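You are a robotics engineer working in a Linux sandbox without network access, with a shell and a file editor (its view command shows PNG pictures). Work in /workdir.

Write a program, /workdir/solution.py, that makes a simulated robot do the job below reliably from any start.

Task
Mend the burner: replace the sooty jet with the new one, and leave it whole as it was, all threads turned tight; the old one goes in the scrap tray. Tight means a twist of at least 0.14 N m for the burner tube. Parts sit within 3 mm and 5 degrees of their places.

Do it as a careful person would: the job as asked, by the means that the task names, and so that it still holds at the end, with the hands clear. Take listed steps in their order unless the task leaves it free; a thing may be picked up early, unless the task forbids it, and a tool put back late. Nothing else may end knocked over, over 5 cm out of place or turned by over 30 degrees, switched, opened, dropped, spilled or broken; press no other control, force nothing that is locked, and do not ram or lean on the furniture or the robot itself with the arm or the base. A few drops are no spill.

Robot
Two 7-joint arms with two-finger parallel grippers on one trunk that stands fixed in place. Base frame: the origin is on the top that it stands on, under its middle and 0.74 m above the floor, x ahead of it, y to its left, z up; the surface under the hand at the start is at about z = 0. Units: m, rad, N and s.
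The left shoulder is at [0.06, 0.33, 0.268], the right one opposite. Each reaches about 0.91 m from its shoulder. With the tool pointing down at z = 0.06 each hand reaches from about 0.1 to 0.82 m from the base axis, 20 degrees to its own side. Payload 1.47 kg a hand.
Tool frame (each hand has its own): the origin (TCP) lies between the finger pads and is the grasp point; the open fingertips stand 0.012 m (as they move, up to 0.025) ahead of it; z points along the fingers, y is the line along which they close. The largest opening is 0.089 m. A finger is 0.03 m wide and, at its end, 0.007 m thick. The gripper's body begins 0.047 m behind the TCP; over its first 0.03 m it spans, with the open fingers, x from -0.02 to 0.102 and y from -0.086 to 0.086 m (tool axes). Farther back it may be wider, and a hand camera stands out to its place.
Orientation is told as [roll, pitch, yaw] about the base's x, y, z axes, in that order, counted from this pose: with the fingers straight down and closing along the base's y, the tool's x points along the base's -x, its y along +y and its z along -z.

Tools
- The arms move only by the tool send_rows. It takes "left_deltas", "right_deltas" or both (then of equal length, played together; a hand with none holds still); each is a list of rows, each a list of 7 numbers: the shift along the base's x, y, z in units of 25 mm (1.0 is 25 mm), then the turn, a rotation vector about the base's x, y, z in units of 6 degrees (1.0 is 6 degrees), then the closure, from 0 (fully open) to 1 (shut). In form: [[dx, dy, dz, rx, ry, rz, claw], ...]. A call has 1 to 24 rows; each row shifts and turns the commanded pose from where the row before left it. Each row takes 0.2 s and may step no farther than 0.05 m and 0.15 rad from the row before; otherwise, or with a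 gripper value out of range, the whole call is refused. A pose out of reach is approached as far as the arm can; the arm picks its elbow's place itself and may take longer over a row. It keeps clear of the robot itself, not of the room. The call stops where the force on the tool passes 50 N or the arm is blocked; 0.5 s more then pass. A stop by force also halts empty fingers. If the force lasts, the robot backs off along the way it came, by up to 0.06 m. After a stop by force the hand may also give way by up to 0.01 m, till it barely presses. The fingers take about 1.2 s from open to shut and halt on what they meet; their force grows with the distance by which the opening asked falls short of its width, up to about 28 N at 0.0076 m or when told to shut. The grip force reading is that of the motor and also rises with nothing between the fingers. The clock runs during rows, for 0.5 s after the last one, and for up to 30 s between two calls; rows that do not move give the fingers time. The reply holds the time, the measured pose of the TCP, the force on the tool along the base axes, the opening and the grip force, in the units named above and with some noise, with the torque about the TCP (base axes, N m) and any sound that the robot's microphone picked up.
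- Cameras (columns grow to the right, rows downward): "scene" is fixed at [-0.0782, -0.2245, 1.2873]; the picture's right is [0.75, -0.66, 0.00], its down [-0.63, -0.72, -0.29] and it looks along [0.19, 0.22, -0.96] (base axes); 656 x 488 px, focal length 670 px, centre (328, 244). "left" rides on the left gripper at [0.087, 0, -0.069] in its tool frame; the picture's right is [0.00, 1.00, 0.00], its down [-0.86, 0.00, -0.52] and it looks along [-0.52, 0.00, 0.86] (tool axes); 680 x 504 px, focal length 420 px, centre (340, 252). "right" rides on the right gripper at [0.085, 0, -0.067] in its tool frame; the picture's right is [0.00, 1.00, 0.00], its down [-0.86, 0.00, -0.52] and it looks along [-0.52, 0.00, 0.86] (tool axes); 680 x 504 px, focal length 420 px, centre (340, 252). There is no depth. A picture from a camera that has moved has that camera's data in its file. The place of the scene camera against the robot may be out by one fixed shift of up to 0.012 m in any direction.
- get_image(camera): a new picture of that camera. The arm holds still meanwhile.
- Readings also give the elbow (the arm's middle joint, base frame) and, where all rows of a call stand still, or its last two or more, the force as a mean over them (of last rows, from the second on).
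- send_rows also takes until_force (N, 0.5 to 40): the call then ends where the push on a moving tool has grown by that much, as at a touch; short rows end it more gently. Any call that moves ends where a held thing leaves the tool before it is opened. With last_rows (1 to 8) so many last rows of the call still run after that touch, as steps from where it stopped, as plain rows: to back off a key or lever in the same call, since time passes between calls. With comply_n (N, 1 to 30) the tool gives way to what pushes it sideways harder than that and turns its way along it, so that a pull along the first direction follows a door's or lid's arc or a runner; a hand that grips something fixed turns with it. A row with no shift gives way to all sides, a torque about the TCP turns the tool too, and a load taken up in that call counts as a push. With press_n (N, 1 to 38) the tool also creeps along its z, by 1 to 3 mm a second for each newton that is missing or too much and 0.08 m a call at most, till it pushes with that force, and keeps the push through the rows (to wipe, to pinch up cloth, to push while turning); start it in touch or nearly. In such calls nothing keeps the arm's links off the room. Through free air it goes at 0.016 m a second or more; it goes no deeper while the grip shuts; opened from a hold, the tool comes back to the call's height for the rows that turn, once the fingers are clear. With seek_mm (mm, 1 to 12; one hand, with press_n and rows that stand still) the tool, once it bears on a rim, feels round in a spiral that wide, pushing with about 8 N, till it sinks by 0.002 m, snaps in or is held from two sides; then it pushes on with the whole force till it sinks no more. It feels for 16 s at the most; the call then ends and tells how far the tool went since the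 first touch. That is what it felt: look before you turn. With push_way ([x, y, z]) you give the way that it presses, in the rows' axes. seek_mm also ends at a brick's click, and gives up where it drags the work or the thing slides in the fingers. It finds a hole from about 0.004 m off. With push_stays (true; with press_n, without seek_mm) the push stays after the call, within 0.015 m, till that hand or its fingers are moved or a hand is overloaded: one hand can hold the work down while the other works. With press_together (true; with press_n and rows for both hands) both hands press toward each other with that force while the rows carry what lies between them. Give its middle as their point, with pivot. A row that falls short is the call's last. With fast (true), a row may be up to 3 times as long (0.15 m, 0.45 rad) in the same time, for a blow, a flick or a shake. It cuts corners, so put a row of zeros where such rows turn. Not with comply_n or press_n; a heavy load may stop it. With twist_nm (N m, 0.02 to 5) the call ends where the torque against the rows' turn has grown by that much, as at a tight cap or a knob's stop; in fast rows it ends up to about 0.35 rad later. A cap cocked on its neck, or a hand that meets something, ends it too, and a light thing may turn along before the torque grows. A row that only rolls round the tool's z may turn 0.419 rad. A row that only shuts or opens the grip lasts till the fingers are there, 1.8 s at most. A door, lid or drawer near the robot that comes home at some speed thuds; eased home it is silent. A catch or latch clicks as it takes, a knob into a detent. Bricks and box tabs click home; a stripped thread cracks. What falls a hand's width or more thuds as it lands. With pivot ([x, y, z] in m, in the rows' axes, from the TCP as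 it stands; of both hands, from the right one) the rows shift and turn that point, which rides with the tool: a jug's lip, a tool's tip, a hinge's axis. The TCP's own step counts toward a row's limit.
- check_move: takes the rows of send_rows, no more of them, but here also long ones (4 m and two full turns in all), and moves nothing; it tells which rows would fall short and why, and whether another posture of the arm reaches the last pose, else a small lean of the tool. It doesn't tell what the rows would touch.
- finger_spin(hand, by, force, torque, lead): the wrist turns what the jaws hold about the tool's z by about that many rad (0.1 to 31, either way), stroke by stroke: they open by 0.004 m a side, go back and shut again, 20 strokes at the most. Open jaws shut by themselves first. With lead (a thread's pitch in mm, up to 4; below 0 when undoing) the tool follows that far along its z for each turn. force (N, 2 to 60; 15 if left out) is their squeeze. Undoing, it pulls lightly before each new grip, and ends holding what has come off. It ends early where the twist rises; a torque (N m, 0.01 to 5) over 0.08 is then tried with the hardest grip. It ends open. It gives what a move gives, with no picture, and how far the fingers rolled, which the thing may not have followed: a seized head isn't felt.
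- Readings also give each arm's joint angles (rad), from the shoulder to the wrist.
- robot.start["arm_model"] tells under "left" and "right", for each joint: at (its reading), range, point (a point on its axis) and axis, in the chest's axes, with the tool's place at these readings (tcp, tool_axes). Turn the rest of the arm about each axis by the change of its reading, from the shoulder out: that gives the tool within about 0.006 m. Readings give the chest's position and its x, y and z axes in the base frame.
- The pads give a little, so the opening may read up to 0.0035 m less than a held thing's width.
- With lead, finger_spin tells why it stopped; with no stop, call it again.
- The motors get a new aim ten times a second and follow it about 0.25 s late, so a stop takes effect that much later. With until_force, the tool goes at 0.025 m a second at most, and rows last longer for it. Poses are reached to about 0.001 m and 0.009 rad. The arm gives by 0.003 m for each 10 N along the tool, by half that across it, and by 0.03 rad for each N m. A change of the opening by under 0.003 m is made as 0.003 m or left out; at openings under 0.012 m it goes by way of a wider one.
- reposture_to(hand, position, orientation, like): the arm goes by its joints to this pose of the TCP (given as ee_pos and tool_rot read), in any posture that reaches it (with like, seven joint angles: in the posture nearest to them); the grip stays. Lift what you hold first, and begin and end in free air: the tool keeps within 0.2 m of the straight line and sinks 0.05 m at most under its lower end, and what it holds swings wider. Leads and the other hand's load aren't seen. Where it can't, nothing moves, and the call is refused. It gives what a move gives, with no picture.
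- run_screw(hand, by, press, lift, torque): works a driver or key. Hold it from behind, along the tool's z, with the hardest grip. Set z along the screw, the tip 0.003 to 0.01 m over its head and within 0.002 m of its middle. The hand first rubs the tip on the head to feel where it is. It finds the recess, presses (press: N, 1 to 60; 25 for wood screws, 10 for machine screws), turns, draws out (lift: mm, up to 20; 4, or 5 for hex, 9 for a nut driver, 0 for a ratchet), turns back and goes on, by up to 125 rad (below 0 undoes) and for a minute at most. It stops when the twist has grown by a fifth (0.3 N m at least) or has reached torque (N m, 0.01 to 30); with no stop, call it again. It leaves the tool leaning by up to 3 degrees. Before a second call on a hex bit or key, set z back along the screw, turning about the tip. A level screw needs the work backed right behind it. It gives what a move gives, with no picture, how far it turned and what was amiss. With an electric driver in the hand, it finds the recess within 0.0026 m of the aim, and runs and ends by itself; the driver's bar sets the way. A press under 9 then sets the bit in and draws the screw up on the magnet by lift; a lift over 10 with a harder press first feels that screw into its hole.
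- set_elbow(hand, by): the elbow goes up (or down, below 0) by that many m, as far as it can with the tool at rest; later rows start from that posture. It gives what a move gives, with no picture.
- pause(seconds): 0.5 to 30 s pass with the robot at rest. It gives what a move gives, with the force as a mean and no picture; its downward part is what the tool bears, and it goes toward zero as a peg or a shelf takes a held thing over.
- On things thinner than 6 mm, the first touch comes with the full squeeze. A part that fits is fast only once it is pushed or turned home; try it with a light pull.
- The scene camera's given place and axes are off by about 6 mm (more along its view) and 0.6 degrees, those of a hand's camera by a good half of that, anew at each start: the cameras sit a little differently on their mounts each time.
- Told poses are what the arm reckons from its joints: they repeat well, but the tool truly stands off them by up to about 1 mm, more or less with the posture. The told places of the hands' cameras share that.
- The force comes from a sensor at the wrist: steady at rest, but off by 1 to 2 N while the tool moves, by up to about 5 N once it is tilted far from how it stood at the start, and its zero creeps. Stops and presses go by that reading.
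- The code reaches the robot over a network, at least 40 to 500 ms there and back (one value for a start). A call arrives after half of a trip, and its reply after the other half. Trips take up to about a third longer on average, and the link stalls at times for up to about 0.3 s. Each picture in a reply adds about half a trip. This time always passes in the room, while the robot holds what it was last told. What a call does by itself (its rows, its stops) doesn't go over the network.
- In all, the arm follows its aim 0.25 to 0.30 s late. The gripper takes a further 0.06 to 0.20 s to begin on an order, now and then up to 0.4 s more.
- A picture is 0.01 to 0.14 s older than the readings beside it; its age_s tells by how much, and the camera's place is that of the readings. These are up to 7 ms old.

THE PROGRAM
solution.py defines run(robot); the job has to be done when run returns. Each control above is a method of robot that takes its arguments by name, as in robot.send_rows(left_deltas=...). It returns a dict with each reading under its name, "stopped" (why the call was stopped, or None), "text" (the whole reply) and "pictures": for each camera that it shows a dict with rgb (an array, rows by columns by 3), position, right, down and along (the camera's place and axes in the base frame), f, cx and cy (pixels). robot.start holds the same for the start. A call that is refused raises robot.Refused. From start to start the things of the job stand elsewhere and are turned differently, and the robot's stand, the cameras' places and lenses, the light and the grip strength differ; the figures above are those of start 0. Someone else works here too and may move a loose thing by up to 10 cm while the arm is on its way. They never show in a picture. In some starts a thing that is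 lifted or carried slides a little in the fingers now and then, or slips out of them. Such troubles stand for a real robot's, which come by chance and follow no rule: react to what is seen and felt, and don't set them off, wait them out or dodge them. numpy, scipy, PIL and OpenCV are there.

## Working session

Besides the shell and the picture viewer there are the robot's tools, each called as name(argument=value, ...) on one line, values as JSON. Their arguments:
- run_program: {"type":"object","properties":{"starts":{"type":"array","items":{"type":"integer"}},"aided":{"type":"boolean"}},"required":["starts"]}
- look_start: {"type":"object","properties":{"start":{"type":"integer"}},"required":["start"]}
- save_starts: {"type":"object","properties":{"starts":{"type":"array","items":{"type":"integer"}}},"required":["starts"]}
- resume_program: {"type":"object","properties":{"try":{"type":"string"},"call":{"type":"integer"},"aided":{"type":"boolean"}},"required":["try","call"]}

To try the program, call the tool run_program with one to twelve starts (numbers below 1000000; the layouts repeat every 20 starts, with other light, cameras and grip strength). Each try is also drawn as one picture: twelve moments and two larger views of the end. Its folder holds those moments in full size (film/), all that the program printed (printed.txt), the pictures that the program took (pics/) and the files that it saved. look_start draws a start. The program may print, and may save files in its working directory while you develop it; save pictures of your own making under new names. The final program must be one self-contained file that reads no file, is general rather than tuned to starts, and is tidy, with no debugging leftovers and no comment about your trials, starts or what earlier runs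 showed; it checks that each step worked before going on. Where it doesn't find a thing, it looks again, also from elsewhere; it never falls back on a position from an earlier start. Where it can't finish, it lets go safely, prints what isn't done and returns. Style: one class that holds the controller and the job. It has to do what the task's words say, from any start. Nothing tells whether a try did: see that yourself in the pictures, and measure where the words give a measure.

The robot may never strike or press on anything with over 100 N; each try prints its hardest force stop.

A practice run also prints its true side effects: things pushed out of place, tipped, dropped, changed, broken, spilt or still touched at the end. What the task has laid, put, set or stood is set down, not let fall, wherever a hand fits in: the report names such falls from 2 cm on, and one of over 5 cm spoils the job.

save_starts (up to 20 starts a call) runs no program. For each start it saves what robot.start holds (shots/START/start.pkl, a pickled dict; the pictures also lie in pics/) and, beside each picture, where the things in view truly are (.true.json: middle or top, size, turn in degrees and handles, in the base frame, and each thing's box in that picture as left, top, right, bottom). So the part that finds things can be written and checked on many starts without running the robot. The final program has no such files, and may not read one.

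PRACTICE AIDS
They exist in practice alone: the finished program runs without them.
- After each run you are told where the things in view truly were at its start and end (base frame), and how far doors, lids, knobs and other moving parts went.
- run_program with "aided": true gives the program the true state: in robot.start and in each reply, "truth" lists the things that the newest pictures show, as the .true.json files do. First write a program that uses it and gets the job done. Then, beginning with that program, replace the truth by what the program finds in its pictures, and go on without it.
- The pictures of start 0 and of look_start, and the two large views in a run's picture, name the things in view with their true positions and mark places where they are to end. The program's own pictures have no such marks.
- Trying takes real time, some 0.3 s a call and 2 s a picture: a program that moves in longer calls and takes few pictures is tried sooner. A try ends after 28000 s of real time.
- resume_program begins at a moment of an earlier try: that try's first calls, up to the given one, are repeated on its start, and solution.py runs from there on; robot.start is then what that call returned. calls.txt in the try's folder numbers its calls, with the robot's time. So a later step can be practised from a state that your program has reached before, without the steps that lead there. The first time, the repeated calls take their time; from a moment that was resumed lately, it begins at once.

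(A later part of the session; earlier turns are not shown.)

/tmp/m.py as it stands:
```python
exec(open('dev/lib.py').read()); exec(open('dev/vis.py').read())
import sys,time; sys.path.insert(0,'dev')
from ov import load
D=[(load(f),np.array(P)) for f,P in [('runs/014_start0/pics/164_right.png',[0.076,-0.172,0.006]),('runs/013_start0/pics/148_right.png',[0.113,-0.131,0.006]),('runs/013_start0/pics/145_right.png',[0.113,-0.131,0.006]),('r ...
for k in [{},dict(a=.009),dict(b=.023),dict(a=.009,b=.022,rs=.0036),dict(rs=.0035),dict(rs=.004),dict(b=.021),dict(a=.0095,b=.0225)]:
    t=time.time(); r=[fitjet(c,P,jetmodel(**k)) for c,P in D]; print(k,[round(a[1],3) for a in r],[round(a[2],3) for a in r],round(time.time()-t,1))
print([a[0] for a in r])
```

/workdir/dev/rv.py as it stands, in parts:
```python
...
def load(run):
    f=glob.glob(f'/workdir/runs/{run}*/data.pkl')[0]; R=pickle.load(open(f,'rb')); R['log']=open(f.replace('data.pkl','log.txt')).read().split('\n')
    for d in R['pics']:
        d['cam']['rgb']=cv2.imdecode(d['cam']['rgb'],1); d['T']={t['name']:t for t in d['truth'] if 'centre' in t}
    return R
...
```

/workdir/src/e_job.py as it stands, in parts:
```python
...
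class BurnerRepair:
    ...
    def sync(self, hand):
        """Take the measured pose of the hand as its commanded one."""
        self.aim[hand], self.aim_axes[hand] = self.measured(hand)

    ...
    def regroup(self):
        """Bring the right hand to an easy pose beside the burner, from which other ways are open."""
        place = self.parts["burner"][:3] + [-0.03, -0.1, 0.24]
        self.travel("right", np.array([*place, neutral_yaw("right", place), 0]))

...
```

```bash
cd /workdir; cat dev/hook.py; cat dev/b.sh dev/xb.sh dev/n.sh dev/l.sh; cat dev/off.py; cat dev/mc.py; cat dev/dry.py; cat dev/rv.py; ls runs | tail -30
```

```text
# ---- development hook
import pickle, time, traceback
np.set_printoptions(suppress=True, precision=1, linewidth=200)
TN = {"shield": "wind shield", "tube": "burner tube", "old jet": "sooty jet", "new jet": "new jet", "burner": "bench burner", "tray": "scrap tray"}
class Tap:
    def __init__(s, r): s.r = r; s.start = r.start; s.Refused = r.Refused; s.truth = {}; s.log = []; s.pics = []; s.t = 0; s.n = 0; s.job = None
    def __getattr__(s, n):
        def f(**k):
            o = getattr(s.r, n)(**k); s.t = o.get('time_s', s.t); s.n += 1
            for t in o.get('truth', []):
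                if 'centre' in t: s.truth[t['name']] = t
            if n == 'get_image':
                c = dict(o['pictures']['right']); c['rgb'] = cv2.imencode('.png', c['rgb'])[1]; j = s.job
                s.pics.append(dict(cam=c, truth=o.get('truth', []), pos=j.measured('right')[0][:3], rot=j.measured('right')[1], opening=j.state['right_opening'], mount=j.mount.copy(), held=j.held, grip=j.grip, fitted=list(j.fitted), parts=dict(j.parts), t=s.t))
                s.say(f'pic {len(s.pics)-1}')
            elif n == 'check_move':
                if 'every row' not in o['text']: s.say('check: ' + o['text'][:150])
            else:
                h = 'left' if 'left_deltas' in k else 'right'; x = [l for l in o['text'].split('\n') if not l.startswith(('left_', 'right_', 'time_s', 'chest', 'right joints', 'left joints'))]
                s.say(f"{h[0]} n{len(k.get(h+'_deltas',[]))} {({a:b for a,b in k.items() if 'deltas' not in a and a!='push_way'}) or ''} p={np.array(o[h+'_ee_pos'])*1000} r={np.degrees(o[h+'_tool_rot'])} F={o[h+'_wrist_force']} Tz={o[h+'_ft_torque'][2]} op={o[h+'_opening']*1000:.1f} q7={np.degrees(o[h+'_joint angles'][6]):.0f} " + ' | '.join(x)[:160])
            return o
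        return f
    def say(s, x): s.log.append(f'{s.t:6.1f} {x}')
class Dev(BurnerRepair):
    def err(s, name, pose):
        t = s.robot.truth.get(TN.get(name))
        if t is None or pose is None: return ''
        return f"err {(pose[:3]-t['centre'])*1000} y{t['yaw']:.0f} t{t['tilt']}"
    def note(s, what, name=None, pose=None, q=0, views=None, before=None):
        K = [1e3,1e3,1e3,1,1]
        if what == 'torques': s.robot.say(f'# torques {name}'); return
        if what == 'ends': s.robot.say(f'# ends {name} ' + ' '.join(f'{p*K} {e:.2f};' for p, e in zip(pose, q))); return
        if what == 'peaks': s.robot.say(f'# peaks {name} ' + ' '.join(f'{np.round(p[:2]*1000)} {e:.2f};' for p, e in pose)); return
        if what == 'likely': s.robot.say(f'# likely {name} ' + ' '.join(f'{np.round(p*K)} {e:.2f};' for p, e in pose)); return
        s.robot.say(f"# {what} {name} {None if pose is None else pose*K} q={q:.2f} {s.err(name,pose)}" + ('' if before is None else f' BEFORE {s.err(name,before)}'))
    def attempt(s, step):
        global RESUME
        if RESUME:
            if step.__name__ != RESUME[1]: return True
            d = pickle.load(open(f'/workdir/runs/{RESUME[0]}/state_{RESUME[1]}.pkl', 'rb')); s.robot.n = d.pop('n'); s.__dict__.update(d); RESUME = None
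            if d['room'] is not None: s.room = d['room'].astype(float)
        s.robot.say(f'## {step.__name__} call {s.robot.n}')
        d = {k: v for k, v in s.__dict__.items() if k != 'robot'}; d['state'] = {k: v for k, v in s.state.items() if k != 'pictures'}
        if s.room is not None: d['room'] = s.room.astype(np.float16)
        pickle.dump({**d, 'n': s.robot.n}, open(f'state_{step.__name__}.pkl', 'wb'))
        if step.__name__ == STOP: raise KeyboardInterrupt
        def wrapped():
            try: return step()
            except Setback as e: s.robot.say(f'#! {e}'); raise
        return super().attempt(wrapped)
    def find(s, name, *a):
        try: return super().find(name, *a)
        except Setback as e: s.robot.say(f'#! {e}'); raise
STOP = RESUME = None
def run(robot):
    tap = Tap(robot); job = tap.job = Dev(tap)
    try: job.run()
    except KeyboardInterrupt: pass
    except Exception: print(traceback.format_exc()[-900:])
    print('t', tap.t)
    open('log.txt', 'w').write('\n'.join(tap.log) + '\n')
    pickle.dump(dict(pics=tap.pics, heights=job.heights, grey=job.grey, parts=job.parts, kept=job.kept_free), open('data.pkl', 'wb'))
#!/bin/bash
# build solution.py with the development hook; extra lines from $1
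cd /workdir; cat src/[a-e]_*.py dev/hook.py > solution.py; echo "$1" >> solution.py; python -c "import ast;ast.parse(open('solution.py').read())"
#!/bin/bash
cd /workdir; cat src/[a-e]_*.py dev/hook.py dev/x.py - > solution.py; python -c "import ast;ast.parse(open('solution.py').read())"
#!/bin/bash
# notes of a run: dev/n.sh 032 [start] [from] [to]
for f in /workdir/runs/$1_start$2*/log.txt; do echo "== $f" | sed 's/.*runs.//'; awk -v a=${3:-0} -v b=${4:-99999} '$1>=a && $1<=b && $2 ~ /^#/' $f | sed -E 's/ +/ /g; s/\[ /[/g; s/ 38\. 0\. 90\. ?\]/]/; s/\. /  /g; s/ +/ /g' | cut -c1-${W:-170}; done
#!/bin/bash
# all calls of a run: dev/l.sh 032 start from to ; checks shortened
awk -v a=${3:-0} -v b=${4:-99999} '$1>=a && $1<=b && $2!="pic"' /workdir/runs/$1_start$2/log.txt | sed -E "s/ +/ /g; s/\[ /[/g; s/check: (right|left) hand would fall short: row ([0-9]+)[0-9, ]* \(row [0-9]+: the arm (would meet the |is )?/x\1 r\2 /; s/; (no clear|another).*//; s/short by //; s/'//g; s/stopped in row ([0-9]+) \((right|left) hand\): the force on the tool changed.*/touch r\1/; s/hand out of reach, approached as far as the arm can://" | cut -c1-${W:-190}
import sys,pickle,glob,time
exec(''.join(open(f).read() for f in sorted(glob.glob('/workdir/src/[a-e]_*.py'))+['/workdir/dev/hook.py','/workdir/dev/dry.py']))
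def job(run,step='take_off_shield'):
    d=pickle.load(open(glob.glob(f'/workdir/runs/{run}*/state_{step}.pkl')[0],'rb')); d['room']=d['room'].astype(float); return Dry.__new__(Dry).setup(d)
if __name__=='__main__':
    for r in sys.argv[1:]:
        j=job(r); t=time.time(); print(r,j.go(),round(time.time()-t,1),j.brief())
from off import *
import copy
N=int(sys.argv[1]); rng=np.random.default_rng(int(time.time()))
for r in sys.argv[2:]:
    j=job(r); a=j.go(('take_off_shield','take_off_tube','scrap_old_jet'))
    if a!='ok': print(r,a); continue
    base={k:v for k,v in j.__dict__.items() if k not in('robot','real')}
    for k in range(N):
        j=Dry.__new__(Dry).setup(base); p0=j.parts.pop('new jet')
        while True:
            p=p0+[*(toward(rng.uniform(0,360))*rng.uniform(0.03,0.09)),rng.uniform(0,360),0]
            pts=np.vstack(placed('new jet',p))
            if j.gap(pts)>0.008: break
        j.parts['new jet']=p; res=j.go(('fit_new_jet',)); b=j.brief().replace('plac:None ','')
        print(r[-3:],np.round(p[:2]*1000),int(p[3]%360),res,b if res!='ok' or 'L' in b else ('relay' if 'plac' in b else 'direct'),flush=True)

# ---- dry planner
_match = match
class Dry(BurnerRepair):
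    def setup(s, src, robot=None):
        import copy
        s.__dict__.update(copy.deepcopy({k: v for k, v in src.items() if k != 'robot'})); s.robot = robot or s; s.real = robot; s.real_aim = copy.deepcopy((s.aim, s.aim_axes))
        s.out = []; s.state = dict(s.state); s.state['text'] = 'snap'; s.worst = {}; s.checks = 0; s.setbacks = 0; s.chance = np.random.default_rng(0); s.unloaded = 0; s.screwed_on = src.get('screwed_on', 1080)
        return s
    class Refused(Exception): pass
    def note(s, *a, **k): pass
    def send(s, *a, **k): return True
    def sync(s, hand): pass
    def measured(s, hand): return s.aim[hand], s.aim_axes[hand]
    def grips(s, *a): return True
    def set_opening(s, hand, o): s.opening[hand] = o; s.state[hand + '_opening'] = 0.076
    def follow(s, hand, goals, *a, **k): s.aim[hand] = np.array(goals[-1]); s.aim_axes[hand] = hand_axes(goals[-1]); return True
    def feel(s, hand, goal, force=3., step=0): s.follow(hand, [raised(goal, 0.006 * (force == 2.5))]); return 0.001 * (force == 2.5)
    def press(s, *a, **k): pass
    def roll(s, angle, *a, **k): s.follow('right', [s.aim['right'] + [0, 0, 0, angle, 0]]); return k.get('twist_nm') != 0.08 or a[0] > 6
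    def lifts_free(s): return True
    def tighten(s, l): return True
    def look(s): return {}
    def confirm(s, *a, **k): pass
    def check_grip(s, v): pass
    def seen_height(s, n): return 0
    def felt_height(s, n): return 0
    def find(s, n): raise KeyError(n)
    def in_reach(s, hand, corners):
        g = min(corners[-2:], key=lambda c: c[2]); s.checks += 1
        if s.real is None:
            fl = g[:3] - 0.247 * hand_axes(g)[:, 2]
            return crowding(g) < 0.012 and np.linalg.norm(fl - np.r_[SHOULDERS[hand], 0.268]) < 0.715
        keep = s.aim, s.aim_axes; s.aim, s.aim_axes = s.real_aim
        try:
            a = s.aim[hand]; path = interpolate([a, raised(a, max(0.3 - a[2], 0)), raised(g, max(0.3 - g[2], 0)), g], 0.12, 40)[:24]
            t = s.real.r.check_move(**{f'{hand}_deltas': s.rows_along(hand, path)})['text']; ok = 'every row is in reach' in t
            s.out.append(('check', hand, g, t)); return ok
        finally: s.aim, s.aim_axes = keep
    def choose(s, hand, poses, openings, hover=0., ignore=(), costs=0., least=0.002):
        import sys
        p = super().choose(hand, poses, openings, hover, ignore, costs, least); who = sys._getframe(1).f_code.co_name
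        room = None if p is None else s.clearance([raised(p, u) for u in (0, .02, .05, .1)], np.min(openings), ignore, hand=hand)
        s.out.append((who, hand, p, room)); return p
    def route(s, hand, goal):
        r = super().route(hand, goal)
        return r
    def go(s, steps=('take_off_shield', 'take_off_tube', 'scrap_old_jet', 'fit_new_jet', 'screw_on_tube', 'put_shield_back')):
        global match
        match = lambda views, name, guesses, span: (guesses[-1], 1.0)
        try:
            for n in steps:
                s.out.append(('step', n, None, None)); getattr(s, n)()
            return 'ok'
        except Setback as e: return f'FAIL {n}: {e}'
        finally: match = _match
    def brief(s):
        o = []
        for w, h, p, r in s.out:
            if w == 'step': o.append('|')
            elif w == 'check':
                if 'every row' not in r: o.append('x')
            elif p is None: o.append(f'{w[:4]}:None')
            else: o.append(f'{w[:4]}{"L" * (h == "left")}({p[0]*1e3:.0f},{p[1]*1e3:.0f},{p[3] - neutral_yaw(h, p):.0f},{p[4]:.0f}){r*1e3:.0f}')
        return ' '.join(o)
_run = run
def run(robot):
    global STOP
    STOP = 'take_off_shield'; tap = Tap(robot); job = tap.job = Dev(tap)
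    try: job.run()
    except KeyboardInterrupt: pass
    open('log.txt', 'w').write('\n'.join(tap.log) + '\n')
    pickle.dump(dict(pics=tap.pics, heights=job.heights, grey=job.grey, parts=job.parts, kept=job.kept_free), open('data.pkl', 'wb'))
    job.state = {k: v for k, v in job.state.items() if k != 'pictures'}
    d = Dry.__new__(Dry).setup(job.__dict__, tap); r = d.go(); print(r); open('dry.txt', 'w').write(r + '\n' + d.brief() + '\n'); pickle.dump(d.out, open('dry.pkl', 'wb'))
from vt import *
import glob,re
TN = {"shield": "wind shield", "tube": "burner tube", "old jet": "sooty jet", "new jet": "new jet", "burner": "bench burner", "tray": "scrap tray"}
def load(run):
    f=glob.glob(f'/workdir/runs/{run}*/data.pkl')[0]; R=pickle.load(open(f,'rb')); R['log']=open(f.replace('data.pkl','log.txt')).read().split('\n')
    for d in R['pics']:
        d['cam']['rgb']=cv2.imdecode(d['cam']['rgb'],1); d['T']={t['name']:t for t in d['truth'] if 'centre' in t}
    return R
def at(R,t): return min(R['pics'],key=lambda d:abs(d['t']-t))
def W(d,m=None): return blocked(make_view(d['cam'],d['mount'] if m is None else m,(d['pos'],d['rot'])),[b@d['rot'].T+d['pos'] for b in finger_pieces(d['opening'],0 if d['held'] else 0.002)])
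def full(view,pieces,sc=1):
    im=np.clip(view['rgb']*140/np.median(view['rgb']),0,255).astype(np.uint8); im=cv2.resize(im,None,fx=sc,fy=sc,interpolation=cv2.INTER_CUBIC)
    if pieces:
        S,N=outline(view,pieces)
        for q in (project(view,station_points(S,pieces))+.5)*sc-.5: cv2.circle(im,tuple(int(round(a)) for a in q),1,(0,255,0),-1)
    return im
040_start127
040_start128
040_start138
041_start129
041_start130
041_start131
041_start132
041_start133
041_start134
041_start135
041_start136
041_start137
041_start139
042_start140
042_start142
042_start146
042_start153
043_start140
043_start142
043_start146
043_start153
044_start140
045_start140
046_start140
047_start142
047_start144
047_start146
047_start147
047_start149
047_start151
```

```bash
cd /workdir; dev/n.sh 047 151 225 | head -120; cat runs/047_start151/printed.txt | head -30
```

```text
047_start151/log.txt
 228.4 # confirm new jet [189.6 120.3 6 230.7 0 ] q=0.66 err [-0.4 -0.7 0 ] y-23 t90
 240.0 # grip new jet [284.5 45.7 107.2 270 89.4] q=0.61 err [0.5 -0.3 1.2] y91 t0 BEFORE err [0.5 -0.3 1 ] y91 t0
 240.0 # confirm burner [283.3 45.5] q=0.37 err [0.3 0.5 0 ] y-89 t0
 255.4 # confirm burner [283.5 45.3] q=0.78 err [0.5 0.3 0 ] y-89 t0
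 255.4 # seat new jet [283.5 45.2 87.1 0 90 ] q=0.44 err [0.5 0.2 0.1] y91 t1
 267.3 # confirm burner [283.3 44.4] q=0.78 err [0.3 0.4 0 ] y-89 t0
 267.3 # seat new jet [283.2 44.6 81.3 0 90 ] q=0.34 err [0.2 0.6 0.3] y91 t0
 267.3 #! the new jet does not stand in its socket
 274.7 # seat new jet [283.1 44.7 84.1 0 90 ] q=0.39 err [0.1 0.7 3.1] y91 t0
 279.9 # confirm burner [283.3 44.4] q=0.83 err [0.3 0.4 0 ] y-89 t0
 279.9 # seat new jet [283.6 44.7 82.4 0 90 ] q=0.31 err [0.6 0.7 1.4] y91 t0
 279.9 #! the new jet does not stand in its socket
 288.0 # seat new jet [283.1 44.5 84.3 0 90 ] q=0.35 err [0.1 0.5 3.3] y91 t0
 288.0 # askew new jet [296.9 55.4 69 -56.7 0 ] q=0.30 err [13.9 11.4 -12 ] y91 t0
 312.2 # peaks new jet [385 145.] 0.51; [290 50.] 0.34; [290 15.] 0.14; [360 195.] 0.14;
 320.7 #! the right hand did not get where it was sent
 344.7 # peaks new jet [385 145.] 0.50; [290 50.] 0.34; [360 195.] 0.14; [300 10.] 0.13;
 353.2 #! the right hand did not get where it was sent
 377.3 # peaks new jet [385 145.] 0.51; [290 50.] 0.34; [365 195.] 0.14; [300 10.] 0.13;
 386.1 #! the right hand did not get where it was sent
 409.9 # peaks new jet [385 140.] 0.49; [290 50.] 0.34; [290 10.] 0.17; [365 195.] 0.13;
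 426.2 # brass new jet [385.5 148.8 6 223.5 0 ] q=0.53 err [102.5 104.8 -75 ] y91 t0
 426.2 # find new jet [385.5 148.8 6 223.5 0 ] q=0.27 err [102.5 104.8 -75 ] y91 t0
 448.0 # peaks new jet [385 140.] 0.48; [290 50.] 0.34; [290 10.] 0.15; [365 195.] 0.13;
 464.1 # brass new jet [376.5 149.7 15 0 90 ] q=0.54 err [93.5 105.7 -66 ] y91 t0
 464.1 # find new jet [376.5 149.7 15 0 90 ] q=0.30 err [93.5 105.7 -66 ] y91 t0
 486.1 # peaks new jet [385 140.] 0.49; [290 50.] 0.33; [300 10.] 0.13;
 493.0 #! the right hand did not get where it was sent
 517.2 # peaks new jet [385 145.] 0.50; [290 50.] 0.34; [365 195.] 0.14; [300 10.] 0.13;
 525.2 #! the right hand did not get where it was sent
 529.9 #! the right hand did not get where it was sent
 550.0 # peaks new jet [285 45.] 0.36; [330 -20.] 0.30; [335 -235.] 0.28; [320 -255.] 0.28;
 559.1 # brass new jet [292.1 37.6 6 278.3 0 ] q=0.21 err [9.1 -6.4 -75 ] y91 t0
 559.1 # find new jet [292.1 37.6 6 278.3 0 ] q=0.00 err [9.1 -6.4 -75 ] y91 t0
 564.0 #! the right hand did not get where it was sent
 587.1 # peaks new jet [375 25.] 0.64; [390 90.] 0.56; [290 50.] 0.34; [290 10.] 0.16;
 599.2 # brass new jet [368.7 27 6 257.8 0 ] q=0.42 err [85.7 -17 -75 ] y91 t0
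 599.2 # find new jet [368.7 27 6 257.8 0 ] q=0.29 err [85.7 -17 -75 ] y91 t0
 606.4 # brass new jet [391.6 83.5 6 77 0 ] q=0.75 err [108.6 39.5 -75 ] y91 t0
 606.4 # find new jet [391.6 83.5 6 77 0 ] q=0.39 err [108.6 39.5 -75 ] y91 t0
 610.3 # confirm new jet [393.4 73.4 6 254.1 0 ] q=0.43 err [110.4 29.4 -75 ] y91 t0
 614.2 #! the fingers met something on the way down to the new jet
 636.5 # peaks new jet [375 25.] 0.64; [390 90.] 0.58; [290 50.] 0.34; [300 10.] 0.13;
 647.9 # brass new jet [372.9 23.6 6 255.8 0 ] q=0.44 err [89.9 -20.4 -75 ] y91 t0
 647.9 # find new jet [372.9 23.6 6 255.8 0 ] q=0.34 err [89.9 -20.4 -75 ] y91 t0
 659.5 # brass new jet [398.4 85.9 15 0 90 ] q=0.97 err [115.4 41.9 -66 ] y91 t0
 659.5 # find new jet [398.4 85.9 15 0 90 ] q=0.37 err [115.4 41.9 -66 ] y91 t0
 667.1 # confirm new jet [394.6 88.3 15 0 90 ] q=0.31 err [111.6 44.3 -66 ] y91 t0
 667.1 #! the new jet is not where it was
 691.3 # peaks new jet [370 30.] 0.62; [395 95.] 0.56; [290 50.] 0.34; [300 10.] 0.13;
 703.8 # brass new jet [364.1 26.6 15 0 90 ] q=0.58 err [81.1 -17.4 -66 ] y91 t0
 703.8 # find new jet [364.1 26.6 15 0 90 ] q=0.28 err [81.1 -17.4 -66 ] y91 t0
 715.8 # brass new jet [390.3 86.7 6 250.9 0 ] q=0.70 err [107.3 42.7 -75 ] y91 t0
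 715.8 # find new jet [390.3 86.7 6 250.9 0 ] q=0.31 err [107.3 42.7 -75 ] y91 t0
 738.0 # peaks new jet [370 30.] 0.61; [400 90.] 0.58; [290 50.] 0.34; [300 10.] 0.13;
 749.7 # brass new jet [364.9 26.6 6 75.5 0 ] q=0.44 err [81.9 -17.4 -75 ] y91 t0
 749.7 # find new jet [364.9 26.6 6 75.5 0 ] q=0.30 err [81.9 -17.4 -75 ] y91 t0
 759.5 # brass new jet [390.9 88.7 15 0 90 ] q=0.90 err [107.9 44.7 -66 ] y91 t0
 759.5 # find new jet [390.9 88.7 15 0 90 ] q=0.32 err [107.9 44.7 -66 ] y91 t0
 781.8 # peaks new jet [370 30.] 0.61; [395 90.] 0.58; [290 50.] 0.34; [300 10.] 0.13;
 795.3 # brass new jet [366.4 31.9 6 237.8 0 ] q=0.35 err [83.4 -12.1 -75 ] y91 t0
 795.3 # find new jet [366.4 31.9 6 237.8 0 ] q=0.00 err [83.4 -12.1 -75 ] y91 t0
 805.4 # brass new jet [386.4 84.2 6 239.3 0 ] q=0.72 err [103.4 40.2 -75 ] y91 t0
 805.4 # find new jet [386.4 84.2 6 239.3 0 ] q=0.36 err [103.4 40.2 -75 ] y91 t0
 813.8 # seat new jet [283.4 44.5 81.4 0 90 ] q=0.40 err [0.4 0.5 0.4] y91 t0
 818.2 # confirm burner [283.1 44.3] q=0.83 err [0.1 0.3 0 ] y-89 t0
 818.2 # seat new jet [283.3 44.6 83.2 0 90 ] q=0.39 err [0.3 0.6 2.2] y91 t0
 837.9 # confirm burner [280.4 40.1] q=0.83 err [0.4 0.1 0 ] y-89 t0
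 837.9 # seat new jet [280.7 40.6 83.5 0 90 ] q=0.44 err [0.7 0.6 2.5] y91 t1
 843.2 # felt None None q=0.72 
 845.2 ## screw_on_tube call 539
 854.0 # confirm tube [397.1 141.5 40 371.2 90 ] q=0.03 err [15.1 86.5 25 ] y-22 t92
 854.0 #! the tube is not where it was
 878.1 # likely tube [-57 -298 16 0 0.] 0.00; [383 56 16 246 0.] 0.62; [39 14 16 273 0.] 0.20; [-66 -3 40 0 90.] 0.39; [232 -6 40 0 90.] 0.25; [635 374 16 277 0.] 0.22; [
 891.0 # find tube [381.7 52.5 15.5 63.1 0 ] q=0.47 err [-0.3 -2.5 0.5] y-22 t92
 895.9 # confirm tube [383 55.2 15.5 245.8 0 ] q=0.62 err [1 0.2 0.5] y-22 t92
 915.0 # confirm tube [179.5 101 15.5 179 0 ] q=0.60 err [0.5 -0 -0.5] y-89 t92
 917.3 # confirm tube [179.7 100.8 15.5 179.1 0 ] q=0.57 err [0.7 -0.2 -0.5] y-89 t92
 936.0 # confirm tube [319.4 -120.3 40 129.2 90 ] q=0.61 err [0.4 0.7 0 ] y-178 t0
 939.4 # confirm tube [319.1 -120.3 40 129.2 90 ] q=0.66 err [0.1 0.7 0 ] y-178 t0
 956.9 # confirm tube [360.2 -89.6 40 150.3 90 ] q=0.70 err [0.2 0.4 0 ] y-148 t0
 958.8 # confirm tube [360.4 -89.5 40 150.3 90 ] q=0.79 err [0.4 0.5 0 ] y-148 t0
 968.7 # grip tube [280.8 40.6 153.2 251.1 90.4] q=0.44 err [0.8 -0.4 0.2] y-48 t0 BEFORE err [0.8 -0.6 0.7] y-48 t0
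 968.7 # confirm burner [280.3 40.3] q=0.81 err [0.3 0.3 0 ] y-89 t0
 987.1 # confirm burner [281.1 40.1] q=0.72 err [0.1 0.1 0 ] y-89 t0
1002.9 # confirm burner [280.9 40.2] q=0.71 err [-0.1 0.2 0 ] y-89 t0
1020.7 # confirm burner [280.9 40.2] q=0.71 err [0.9 0.2 0 ] y-89 t0
1036.5 # confirm burner [280.8 40.1] q=0.70 err [0.8 0.1 0 ] y-89 t0
1050.3 # torques [0.0, 0.18, 0.22, 0.25]
1055.9 # confirm burner [280.1 40.] q=0.86 err [0.1 0 0 ] y-88 t0
1055.9 # seat tube [280.2 40.2 105.2 0 90 ] q=0.72 err [0.2 0.2 1.2] y-40 t0
1055.9 ## put_shield_back call 668
1062.8 # confirm shield [219.4 -20.1 51 4.5 90 ] q=0.56 err [0.4 0.9 0 ] y-115 t0
1074.2 # grip shield [280.2 39.9 213.2 294 90.2] q=0.50 err [1.2 -0.1 0.2] y149 t0 BEFORE err [1.1 0 0.4] y149 t0
1074.2 # confirm burner [280.2 40.5] q=0.80 err [0.2 0.5 0 ] y-88 t0
1089.2 # confirm burner [280.3 40.4] q=0.88 err [0.3 0.4 0 ] y-88 t0
1089.2 # seat shield [279.5 40.5 109.6 0 90 ] q=0.61 err [0.5 0.5 0.6] y149 t0
Setback: the new jet does not stand in its socket.
Setback: the new jet does not stand in its socket.
Setback: the right hand did not get where it was sent.
Setback: the right hand did not get where it was sent.
Setback: the right hand did not get where it was sent.
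Setback: the right hand did not get where it was sent.
Setback: the right hand did not get where it was sent.
Setback: the right hand did not get where it was sent.
Setback: the right hand did not get where it was sent.
Setback: the fingers met something on the way down to the new jet.
Setback: the new jet is not where it was.
Setback: the tube is not where it was.
The burner is mended.
t 1091.2
```

```bash
cd /workdir; dev/l.sh 047 151 312 324; dev/l.sh 047 151 490 494; dev/n.sh 047 151 0 225 | grep -v "confirm burner" | head -40; cat dev/m.py; ls runs/047_start151 runs/047_start151/film; python dev/m.py 047_start151
```

```text
 312.2 r n7 {fast: True} p=[460.1 189.2 330.2] r=[0.1 19.8 -160. ] F=[-0.5, 0.0, 0.2] Tz=-0.02 op=27.6 q7=35 
 312.2 # peaks new jet [385. 145.] 0.51; [290. 50.] 0.34; [290. 15.] 0.14; [360. 195.] 0.14;
 319.3 r n24 p=[387.6 144.7 119.4] r=[-0.1 10. 0. ] F=[-0.5, 0.2, -1.0] Tz=0.02 op=27.6 q7=-129 
 320.7 r n2 p=[397.9 162.3 104.2] r=[3.4 7.6 0.5] F=[0.1, 1.0, 4.2] Tz=-0.01 op=27.1 q7=-129 stops so far: 1, the hardest at 50 N | stopped in row 2 (right hand): the force on the tool passe
 320.7 #! the right hand did not get where it was sent
 493.0 r n18 p=[391.1 153.2 87.1] r=[1.8 8.5 0.3] F=[-0.1, -0.7, -2.1] Tz=-0.01 op=31.9 q7=-106 stops so far: 4, the hardest at 50 N | stopped in row 18 (right hand): the force on the tool p
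 493.0 #! the right hand did not get where it was sent
047_start151/log.txt
 0.0 ## survey call 0
 26.2 # peaks burner [280 45.] 0.38; [520 295.] 0.28; [480 -50.] 0.27; [465 80.] 0.22;
 26.2 # survey burner [284.7 46.2] q=0.70 err [-0.3 1.2 0 ] y-90 t0
 37.3 # calibrated burner [285.2 45.7] q=0.69 err [0.2 0.7 0 ] y-90 t0
 37.3 # peaks tray [220 215.] 0.53; [225 165.] 0.36;
 37.3 # likely tray [215 207 9 -0 90.] 0.52;
 37.3 # peaks new jet [190 120.] 0.52; [290 45.] 0.11;
 37.3 ## look_at_new_jet call 25
 53.6 # brass new jet [189.5 120.6 6 231.6 0 ] q=0.89 err [-0.5 -0.4 0 ] y-23 t90
 53.6 # find new jet [189.5 120.6 6 231.6 0 ] q=0.51 err [-0.5 -0.4 0 ] y-23 t90
 53.6 ## take_off_shield call 32
 75.0 # confirm shield [219.1 -20.7 51 274.7 90 ] q=0.55 err [0.1 0.3 0 ] y-115 t0
 75.0 ## take_off_tube call 46
 157.5 # weight None None q=1.30 
 160.4 # weight None None q=0.80 
 171.7 # confirm tube [390.1 150.3 40 371.2 90 ] q=0.77 err [0.1 0.3 0 ] y149 t0
 171.7 ## scrap_old_jet call 99
 215.0 # confirm tray [216.1 206.4 9 -0.4 90 ] q=0.52 err [1.1 1.4 0 ] y-90 t0
 222.6 # in tray old jet [196.1 212.9 9 150.1 0 ] q=0.63 err [-0.9 0.9 -1 ] y-121 t90
 222.6 ## fit_new_jet call 130
from rv import *
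import sys
ims=[]
for r in sys.argv[1:]:
    R=load(r); im=cv2.resize(np.ascontiguousarray(hmap(R['heights'])),None,fx=3,fy=3,interpolation=cv2.INTER_NEAREST)
    def px(p): return (int((200-(p[1]-ROOM_CORNER[1])/CELL-.5)*3),int((170-(p[0]-ROOM_CORNER[0])/CELL-.5)*3))
    for p in R['kept']: cv2.circle(im,px(p),0,(255,255,255),-1)
    for n,p in R['parts'].items(): cv2.polylines(im,[cv2.convexHull(np.array([px(q) for q in np.vstack(placed(n,p))]))],True,(255,0,255),1)
    ims.append(im)
sheet(ims,min(len(ims),2),1)
runs/047_start151:
calls.txt
data.pkl
film
film.png
log.txt
pics
printed.txt
solution.py
state_fit_new_jet.pkl
state_look_at_new_jet.pkl
state_put_shield_back.pkl
state_scrap_old_jet.pkl
state_screw_on_tube.pkl
state_survey.pkl
state_take_off_shield.pkl
state_take_off_tube.pkl

runs/047_start151/film:
00_0s.png
01_37s.png
02_75s.png
03_130s.png
04_188s.png
05_266s.png
06_372s.png
07_512s.png
08_666s.png
09_826s.png
10_969s.png
11_1091s.png
```

View /workdir/dev/a.png

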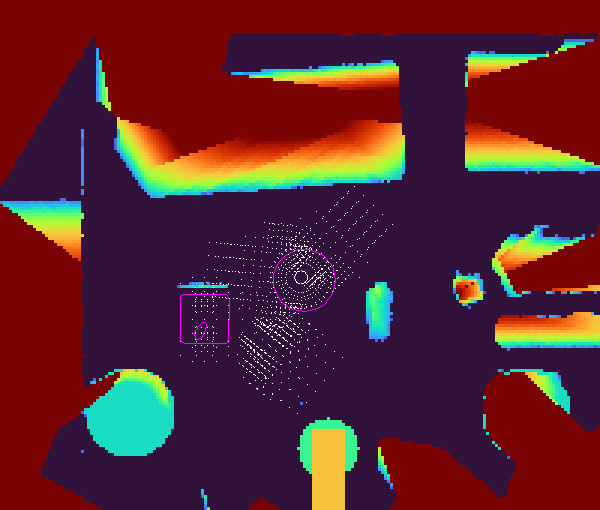

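```bash
cd /workdir; cat dev/x.py; dev/n.sh 047 147 150 | head -50; head -3 runs/047_start147/calls.txt; dev/l.sh 047 147 215 330 | grep -v "^ *[0-9.]* x" | cut -c1-150 | head -60
```

```text
def run(robot):
    tap = Tap(robot); j = tap.job = Dev(tap)
    d = pickle.load(open(f'/workdir/runs/{XRUN[0]}/state_{XRUN[1]}.pkl', 'rb')); d.pop('n'); d.pop('state'); j.__dict__.update(d); j.room = j.room.astype(float)
    for h in SHOULDERS: j.sync(h)
    j.held = None; j.opening['right'] = j.state['right_opening']
    def truth(n):
        tap.get_image(camera='right'); tap.say(f"TRUTH {n} {tap.truth[TN[n]]['centre']} tilt {tap.truth[TN[n]]['tilt']} yaw {tap.truth[TN[n]]['yaw']} burner {tap.truth[TN['burner']]['centre']} {tap.truth[TN['burner']]['yaw']}")
    try: experiment(j, truth)
    except Exception: print(traceback.format_exc()[-900:])
    open('log.txt', 'w').write('\n'.join(tap.log) + '\n')
    print('\n'.join(l[:200] for l in tap.log if 'pic ' not in l)[-5000:])
047_start147/log.txt
 151.0 # confirm burner [335 144.1] q=0.84 err [-0 -0.9 0 ] y-90 t0
 164.7 # weight None None q=2.20 
 167.6 # weight None None q=1.00 
 178.6 # confirm tube [280.8 70.5 40 321.6 90 ] q=0.70 err [0.8 -0.5 0 ] y99 t0
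 178.6 ## scrap_old_jet call 106
 193.5 # confirm burner [334.9 143.6] q=0.82 err [0.9 -1.4 0 ] y-90 t0
 202.8 # confirm burner [335 143.8] q=0.71 err [1 -1.2 0 ] y-90 t0
 219.8 # confirm tray [264.1 304.7 9 -0 90 ] q=0.48 err [-0.9 -0.3 0 ] y-90 t0
 227.8 # in tray old jet [263.9 303.3 18 0 90 ] q=0.36 err [-0.1 0.3 -1 ] y-90 t0
 227.8 #! the old jet is not seen in the tray
 250.6 # likely old jet [-55 12 6 197 0.] 0.23; [-26 -273 6 0 0.] 0.00; [307 297 6 78 0.] 0.30; [283 145 6 88 0.] 0.21; [263 90 6 105 0.] 0.16; [226 135 6 184 0.] 0.27; [
 269.1 # find old jet [266 302.6 18 0 90 ] q=0.37 err [2 -0.4 -1 ] y-90 t0
 269.1 ## fit_new_jet call 162
 280.4 # confirm new jet [83.8 141 6 64.5 0 ] q=0.62 err [1.8 -0 0 ] y170 t90
 304.8 # confirm new jet [160.1 70.1 6 -89.8 0 ] q=0.68 err [0.1 -0.9 0 ] y16 t90
 310.9 # confirm new jet [160.5 69.7 6 -90.1 0 ] q=0.69 err [0.5 -1.3 0 ] y16 t90
 331.3 # grip new jet [335.1 144.2 107.6 75 89.8] q=0.75 err [0.1 -0.8 0.6] y-104 t0 BEFORE err [0.1 -0.6 0.4] y-104 t0
 331.3 # confirm burner [334 142.9] q=0.51 err [-0 -1.1 0 ] y-90 t0
 345.4 # confirm burner [334.5 143.5] q=0.83 err [0.5 -0.5 0 ] y-90 t0
 345.4 # seat new jet [334.7 143.9 88.7 0 90 ] q=0.51 err [0.7 -1.1 1.7] y-105 t2
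 359.6 # confirm burner [334.6 143.5] q=0.83 err [0.6 -0.5 0 ] y-90 t0
 359.6 # seat new jet [334.7 143.5 82.8 0 90 ] q=0.43 err [0.7 -0.5 1.8] y-121 t0
 365.3 # felt None None q=0.12 
 367.3 ## screw_on_tube call 233
 370.1 # confirm tube [281.3 70.1 40 321.6 90 ] q=0.73 err [1.3 -0.9 0 ] y99 t0
 376.4 #! the tube cannot be brought over the burner
 381.3 #! the tube cannot be brought over the burner
 383.4 #! the tube cannot be brought over the burner
 385.3 #! the tube cannot be brought over the burner
 387.3 #! the tube cannot be brought over the burner
 389.2 #! the tube cannot be brought over the burner
 391.1 #! the tube cannot be brought over the burner
 393.1 #! the tube cannot be brought over the burner
 395.0 #! the tube cannot be brought over the burner
 396.8 #! the tube cannot be brought over the burner
 398.7 #! the tube cannot be brought over the burner
 400.6 #! the tube cannot be brought over the burner
 411.1 # confirm tube [280.2 69.8 40 146.7 90 ] q=0.75 err [0.2 -1.2 0 ] y95 t0
1 0.9 s send_rows
2 1.9 s send_rows
3 4.5 s send_rows
 216.1 l n11 p=[249.8 580.1 330.2] r=[0.2 -0.2 -127.1] F=[0.0, -0.2, -0.1] Tz=0.0 op=88.5 q7=16 
 218.7 r n5 p=[265.4 304.6 81.3] r=[0.2 0. 119.9] F=[-0.4, -0.4, -0.4] Tz=-0.01 op=12.1 q7=141 
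 219.8 r n1 p=[265.3 304.8 83.8] r=[0.1 0. 119.8] F=[-0.2, -0.1, 0.1] Tz=-0.01 op=12.1 q7=141 
 219.8 # confirm tray [264.1 304.7 9. -0. 90. ] q=0.48 err [-0.9 -0.3 0. ] y-90 t0
 221.6 r n1 p=[264.2 304.3 63.5] r=[0. -0.1 119.9] F=[-0.3, -0.1, 0.0] Tz=-0.01 op=12.1 q7=141 
 222.7 r n1 p=[264. 304.5 63.5] r=[0. -0.1 119.9] F=[-0.5, -0.4, -0.1] Tz=-0.01 op=12.1 q7=141 
 225.2 r n9 {until_force: 2.5} p=[263.4 304.7 43.9] r=[0. -0.1 119.9] F=[0.0, -0.1, 0.7] Tz=-0.01 op=12.1 q7=142 touch r9
 226.6 r n1 p=[263.4 304.6 43.8] r=[0. -0.1 119.9] F=[-0.2, -0.2, 0.1] Tz=-0.01 op=28.1 q7=142 
 227.8 r n2 p=[263.4 304.1 103.1] r=[0. -0.1 119.9] F=[-0.5, -0.3, 0.1] Tz=-0.01 op=28.1 q7=140 
 227.8 # in tray old jet [263.9 303.3 18. 0. 90. ] q=0.36 err [-0.1 0.3 -1. ] y-90 t0
 227.8 #! the old jet is not seen in the tray
 232.2 r n14 p=[460.3 189.9 329.9] r=[0.2 20.3 -159.8] F=[-0.6, -0.3, -0.3] Tz=0.0 op=28.1 q7=47 
 234.8 r n7 {fast: True} p=[500.9 29.5 330.2] r=[-0.1 18.2 -169.6] F=[-0.6, -0.7, 0.3] Tz=0.02 op=28.1 q7=38 
 237.4 r n7 {fast: True} p=[519.1 -140.6 329.3] r=[0.2 15.1 179.8] F=[-0.5, -0.3, 0.4] Tz=0.01 op=28.1 q7=27 
 240.3 r n8 {fast: True} p=[219.2 -58.9 330.4] r=[-0.1 19.8 -110.1] F=[-0.4, -0.7, 0.3] Tz=-0.02 op=28.1 q7=-26 
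 243.0 r n6 {fast: True} p=[181. 170. 330.6] r=[-0.1 20. -110.1] F=[-0.9, -0.6, -0.1] Tz=-0.04 op=28.1 q7=2 
 245.6 r n7 {fast: True} p=[260.8 249.8 329.7] r=[0.1 20.2 -39.6] F=[-1.1, -0.4, -0.1] Tz=-0.07 op=28.1 q7=-73 
 248.0 r n6 {fast: True} p=[299.6 20. 330.3] r=[0.6 20.1 -19.8] F=[-0.4, -0.2, -0.4] Tz=-0.02 op=28.1 q7=-119 
 250.6 r n6 {fast: True} p=[299.8 -220.1 329.5] r=[0.1 20.2 -30.1] F=[-0.1, 0.0, -1.0] Tz=-0.01 op=28.1 q7=-139 
 250.6 # likely old jet [-55. 12. 6. 197. 0.] 0.23; [-26. -273. 6. 0. 0.] 0.00; [307. 297. 6. 78. 0.] 0.30; [283. 145. 6. 88. 0.] 0.21; [263. 90. 6. 1
 261.2 r n16 p=[265.3 302.3 66.1] r=[0.2 10.1 -30. ] F=[-0.4, -0.2, -0.5] Tz=-0.02 op=28.1 q7=-75 
 262.4 r n1 p=[266.7 302.3 67.2] r=[-0.3 10.1 -30.1] F=[-0.3, -0.3, -0.6] Tz=-0.02 op=28.1 q7=-75 
 267.8 r n18 p=[264.2 302.5 67.9] r=[0.1 9.9 -119.9] F=[-0.5, -0.4, 0.5] Tz=-0.02 op=28.1 q7=18 
 269.1 r n1 p=[264.3 301.1 66.7] r=[-0.3 9.9 -119.9] F=[-0.1, -0.7, -0.1] Tz=-0.01 op=28.1 q7=17 
 269.1 # find old jet [266. 302.6 18. 0. 90. ] q=0.37 err [2. -0.4 -1. ] y-90 t0
 269.1 ## fit_new_jet call 162
 279.4 r n19 p=[83.4 142.3 67. ] r=[-0.3 30. -25.9] F=[-0.4, -0.3, -0.9] Tz=-0.04 op=44.9 q7=-105 
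 280.4 r n1 p=[85.1 142.4 68.1] r=[-0.1 29.9 -25.9] F=[-0.6, -0.4, -1.0] Tz=-0.06 op=44.9 q7=-105 
 280.4 # confirm new jet [83.8 141. 6. 64.5 0. ] q=0.62 err [1.8 -0. 0. ] y170 t90
 282.1 r n1 p=[84.5 143. 54.7] r=[0.1 30. -25.7] F=[-0.4, -0.7, -0.5] Tz=-0.07 op=44.9 q7=-106 
 283.9 r n5 {until_force: 3.0} p=[85.1 142.5 30.7] r=[0.2 30. -25.7] F=[-0.2, -0.3, -1.1] Tz=-0.04 op=44.9 q7=-107 
 285.6 r n1 p=[85. 142.4 30.9] r=[0.2 30. -25.7] F=[-0.2, -0.3, -0.9] Tz=-0.04 op=30.0 q7=-107 
 296.0 r n24 p=[158.8 72.3 150.5] r=[0.1 30. -165.2] F=[-0.7, -0.8, 0.1] Tz=0.03 op=30.0 q7=50 
 298.1 r n5 p=[161.5 68.7 55.7] r=[0.1 29.8 -179.9] F=[-0.5, -0.8, 0.4] Tz=0.05 op=30.0 q7=87 
 299.4 r n1 p=[159.1 70.7 56.7] r=[0.1 29.8 -179.8] F=[-1.0, -0.8, 0.6] Tz=0.05 op=30.0 q7=93 
 302.3 r n11 {until_force: 2.5} p=[159.4 70.7 31.2] r=[0. 30. -179.9] F=[-1.0, -1.0, 1.6] Tz=0.05 op=30.0 q7=95 touch r11
 303.8 r n1 p=[159.5 70.7 31.1] r=[0. 30. -179.9] F=[-0.8, -0.5, 0.9] Tz=0.03 op=44.9 q7=95 
 304.8 r n1 p=[159. 70.5 69. ] r=[-0.1 29.9 -179.9] F=[-0.6, -0.5, 0.6] Tz=0.02 op=44.9 q7=94 
 304.8 # confirm new jet [160.1 70.1 6. -89.8 0. ] q=0.68 err [0.1 -0.9 0. ] y16 t90
 310.9 r n21 p=[159.8 61.1 67.3] r=[0.2 45.2 -89.7] F=[-1.1, -1.1, -0.6] Tz=-0.16 op=28.1 q7=-59 
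 310.9 # confirm new jet [160.5 69.7 6. -90.1 0. ] q=0.69 err [0.5 -1.3 0. ] y16 t90
 312.4 r n1 p=[159.8 60.9 53.3] r=[0.1 45.1 -89.9] F=[-1.6, -1.2, -1.0] Tz=-0.19 op=28.1 q7=-78 
 314.3 r n5 {until_force: 3.0} p=[159.5 61. 29.2] r=[0.1 45.1 -90. ] F=[-1.3, -1.4, -1.1] Tz=-0.15 op=28.1 q7=-91 
 315.9 r n1 p=[159.4 61. 29.2] r=[0.1 45.1 -90. ] F=[-1.2, -1.2, -1.0] Tz=-0.14 op=13.7 q7=-91 
 315.9 check: right hand would fall short: row 3, 4, 5, 6, 7, 8, 9 (row 3: joint 1 at its end (1 is at the shoulder); 0.024 m and 0.175 rad
 315.9 check: right hand would fall short: row 3, 4, 5, 6, 7, 8, 9 (row 3: joint 1 at its end (1 is at the shoulder); 0.025 m and 0.192 rad
 315.9 check: right hand would fall short: row 3, 4, 5, 6, 7, 8, 9 (row 3: joint 1 at its end (1 is at the shoulder); 0.022 m and 0.192 rad
 315.9 check: right hand would fall short: row 3, 4, 5, 6, 7, 8, 9 (row 3: joint 1 at its end (1 is at the shoulder); 0.025 m and 0.209 rad
 315.9 check: right hand would fall short: row 3, 4, 5, 6, 7, 8, 9 (row 3: joint 1 at its end (1 is at the shoulder); 0.022 m and 0.192 rad
 315.9 check: right hand would fall short: row 3, 4, 5, 6, 7, 8, 9, 10, 11 (row 3: joint 1 at its end (1 is at the shoulder); 0.004 m and 0.052 rad; a
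 315.9 check: right hand would fall short: row 3, 4, 5, 6, 7, 8, 9, 10 (row 3: joint 1 at its end (1 is at the shoulder); 0.005 m and 0.087 rad
 315.9 check: right hand would fall short: row 3, 4, 5, 6, 7, 8, 9 (row 3: joint 1 at its end (1 is at the shoulder); 0.02 m and 0.192 rad
 315.9 check: right hand would fall short: row 4, 5, 6, 7, 8 (row 4: joint 1 at its end (1 is at the shoulder); 0.03 m and 0.576 rad
 315.9 check: right hand would fall short: row 3, 4, 5, 6, 7, 8, 9 (row 3: joint 1 at its end (1 is at the shoulder); 0.02 m and 0.209 rad
 327.3 r n24 p=[273.5 101.8 151.2] r=[-1.5 -15.7 137.3] F=[-0.3, -0.6, -0.5] Tz=-0.04 op=13.7 q7=-74 
```

```bash
cd /workdir; sed -i "s/ q7={np.degrees(o\[h+'_joint angles'\]\[6\]):.0f} / q={np.round(np.degrees(o[h+'_joint angles'])).astype(int)} el={o[h+'_elbow'][2]*1000:.0f} /" dev/hook.py; sed -i "s/h = 'left' if 'left_deltas' in k else 'right'/h = 'left' if 'left_deltas' in k or k.get('hand') == 'left' else 'right'/" dev/hook.py
dev/xb.sh <<'E'
XRUN=('047_start147','screw_on_tube')
def experiment(j, truth):
    r=j.robot
    j.state=r.pause(seconds=0.5)
    print(j.state['right_elbow'])
    j.regroup()
    print(j.state['right_elbow'])
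    j.state=r.set_elbow(hand='right',by=0.3); print(j.state['text'][:300], j.state['right_elbow'])
    j.sync('right')
    j.state=r.reposture_to(hand='right',position=list(j.state['right_ee_pos']),orientation=list(j.state['right_tool_rot']),like=[0.9,-0.1,0.0,2.1,0.0,1.1,0.0]); print(j.state['text'][:300], j.state['right_elbow'])
    print({k:(v['range'],v['at']) for k,v in enumerate(r.start['arm_model']['right']['joints'])} if 'arm_model' in r.start else None)
E
```

```text
(no output)
```

resume_program(try="047_start147", call=233, aided=true)

```text
start 147: the program ran to its end; ended at 379 s after 4 calls; force stops 0; side effects: none; picture: runs/048_start147/film.png
truly, at the start (base frame, m): wind shield middle [0.335, 0.145, 0.109], turned -90.0 degrees; new jet middle [0.082, 0.141, 0.006], turned 170.0 degrees; burner tube middle [0.335, 0.145, 0.104], turned -90.0 degrees; scrap tray top [0.265, 0.305, 0.004], turned -90.0 degrees; burner leaflet middle [0.561, 0.114, 0.133], turned -90.0 degrees; small gas can middle [0.315, -0.135, 0.07], turned -90.0 degrees; bench burner middle [0.335, 0.145, 0.038], turned -90.0 degrees; scrap tray middle [0.265, 0.305, 0.009], turned -90.0 degrees
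truly, at the end (base frame, m): wind shield middle [0.23, 0.11, 0.051], turned -65.0 degrees; new jet middle [0.334, 0.144, 0.081], turned -121.0 degrees; burner tube middle [0.28, 0.071, 0.04], turned 99.0 degrees; sooty jet middle [0.264, 0.303, 0.019], turned -90.0 degrees; scrap tray top [0.265, 0.305, 0.004], turned -90.0 degrees; bench burner middle [0.334, 0.144, 0.038], turned -90.0 degrees; small gas can middle [0.315, -0.135, 0.07], turned -90.0 degrees; burner leaflet middle [0.561, 0.114, 0.133], turned -90.0 degrees; thumbtack middle [0.245, -0.215, 0.016], turned -90.0 degrees; scrap tray middle [0.265, 0.305, 0.009], turned -90.0 degrees; thumbtack middle [0.245, -0.255, 0.016], turned -90.0 degrees; thumbtack middle [0.245, -0.295, 0.016], turned -90.0 degrees
[0.248, -0.119, 0.3609]
[0.2599, -0.224, 0.462]
time_s: 373.6
left_ee_pos: [0.2501, 0.5796, 0.33]
left_tool_rot: [0.002, -0.003, -2.218]
left_wrist_force: [-0.1, 0.2, -0.2]
left_ft_torque: [-0.04, 0.01, -0.01]
left_opening: 0.0885
left_grip_force: 0.1
left_joint angles: [-0.302, -0.639, -0.442, 2.25, -0.255, 1.487, 0.279]
left_elbow: [-0.0768, 0. [0.1879, -0.2061, 0.5072]
time_s: 378.6
left_ee_pos: [0.2502, 0.5796, 0.33]
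left_tool_rot: [0.002, -0.003, -2.218]
left_wrist_force: [0.0, 0.3, -0.2]
left_ft_torque: [-0.06, 0.02, -0.01]
left_opening: 0.0885
left_grip_force: 0.1
left_joint angles: [-0.302, -0.639, -0.442, 2.25, -0.255, 1.487, 0.279]
left_elbow: [-0.0768, 0.3 [0.0701, -0.3111, 0.565]
Traceback (most recent call last):
  File "solution.py", line 1725, in run
    try: experiment(j, truth)
         ~~~~~~~~~~^^^^^^^^^^
  File "solution.py", line 1739, in experiment
    print({k:(v['range'],v['at']) for k,v in enumerate(r.start['arm_model']['right']['joints'])} if 'arm_model' in r.start else None)
                                                       ~~~~~~~~~~~~~~~~~~~~~~~~~~~~~^^^^^^^^^^
KeyError: 'joints'

 368.6 r n0 {'seconds': 0.5} p=[334.5 144.1 146.4] r=[ -0.2  -0.1 150.1] F=[-0.2, -0.4, 0.2] Tz=-0.02 op=0.0 q=[ 38  68  70  52 119 -89 -64] el=361 
 371.9 r n12  p=[305.   42.4 278.6] r=[   0.4    0.1 -123.1] F=[0.2, -0.5, 0.4] Tz=-0.02 op=0.0 q=[  15   47   83   80  133  -92 -144] el=462 
 373.6 r n0 {'hand': 'right', 'by': 0.3} p=[304.7  43.2 278.9] r=[   0.4    0.1 -123.3] F=[-0.1, -0.3, 0.3] Tz=-0.02 op=0.0 q=[  34   28   36   76  163  -81 -167] el=507 right hand out of reach, appro
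 378.6 r n0 {'hand': 'right', 'position': [0.3047, 0.0432, 0.2789], 'orientation': [0.007, 0.002, -2.152], 'like': [0.9, -0.1, 0.0, 2.1, 0.0, 1.1, 0.0]} p=[304.7  43.6 279.1] r=[   0.5    0.  -123.4]
```

```bash
cd /workdir; python - <<'E'
import pickle,glob,pprint
s=pickle.load(open(sorted(glob.glob('shots/*/start.pkl'))[0],'rb'))
pprint.pprint(s['arm_model']['right'],width=160,compact=True)
E
tail -1 runs/048_start147/log.txt
```

```text
{'at': [0.62169, -0.16371, 0.07348, 2.07153, 0.01449, 1.23203, -2.45219],
 'axis': [[0.0, 0.0, 1.0], [-0.5825, 0.8129, 0.0], [-0.1325, -0.0949, 0.9866], [-0.6398, 0.7685, -0.012], [0.7277, 0.6007, -0.331], [-0.6362, 0.7716, 0.0016],
          [0.0, 0.0021, -1.0]],
 'point': [[0.06, -0.33, 0.0], [0.06, -0.33, 0.0], [0.0212, -0.3578, 0.2891], [0.0609, -0.3246, 0.2977], [0.3293, -0.1018, 0.2574], [0.3293, -0.1018, 0.2574],
           [0.388, -0.0532, 0.1605]],
 'range': [[-3.05433, 3.05433], [-2.02458, 2.05949], [-3.05433, 3.05433], [-0.05236, 3.15905], [-3.05433, 3.05433], [-1.65806, 3.10669], [-3.05433, 3.05433]],
 'slides': [False, False, False, False, False, False, False],
 'tcp': [0.388, -0.0529, 0.0107],
 'tool_axes': [[-1.0, 0.0, 0.0], [0.0, 1.0, 0.0021], [0.0, 0.0021, -1.0]]}
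 378.6 r n0 {'hand': 'right', 'position': [0.3047, 0.0432, 0.2789], 'orientation': [0.007, 0.002, -2.152], 'like': [0.9, -0.1, 0.0, 2.1, 0.0, 1.1, 0.0]} p=[304.7  43.6 279.1] r=[   0.5    0.  -123.4] F=[-0.3, -0.3, 0.0] Tz=-0.02 op=0.0 q=[ 52  -6   5 115   0  71   0] el=565 
```

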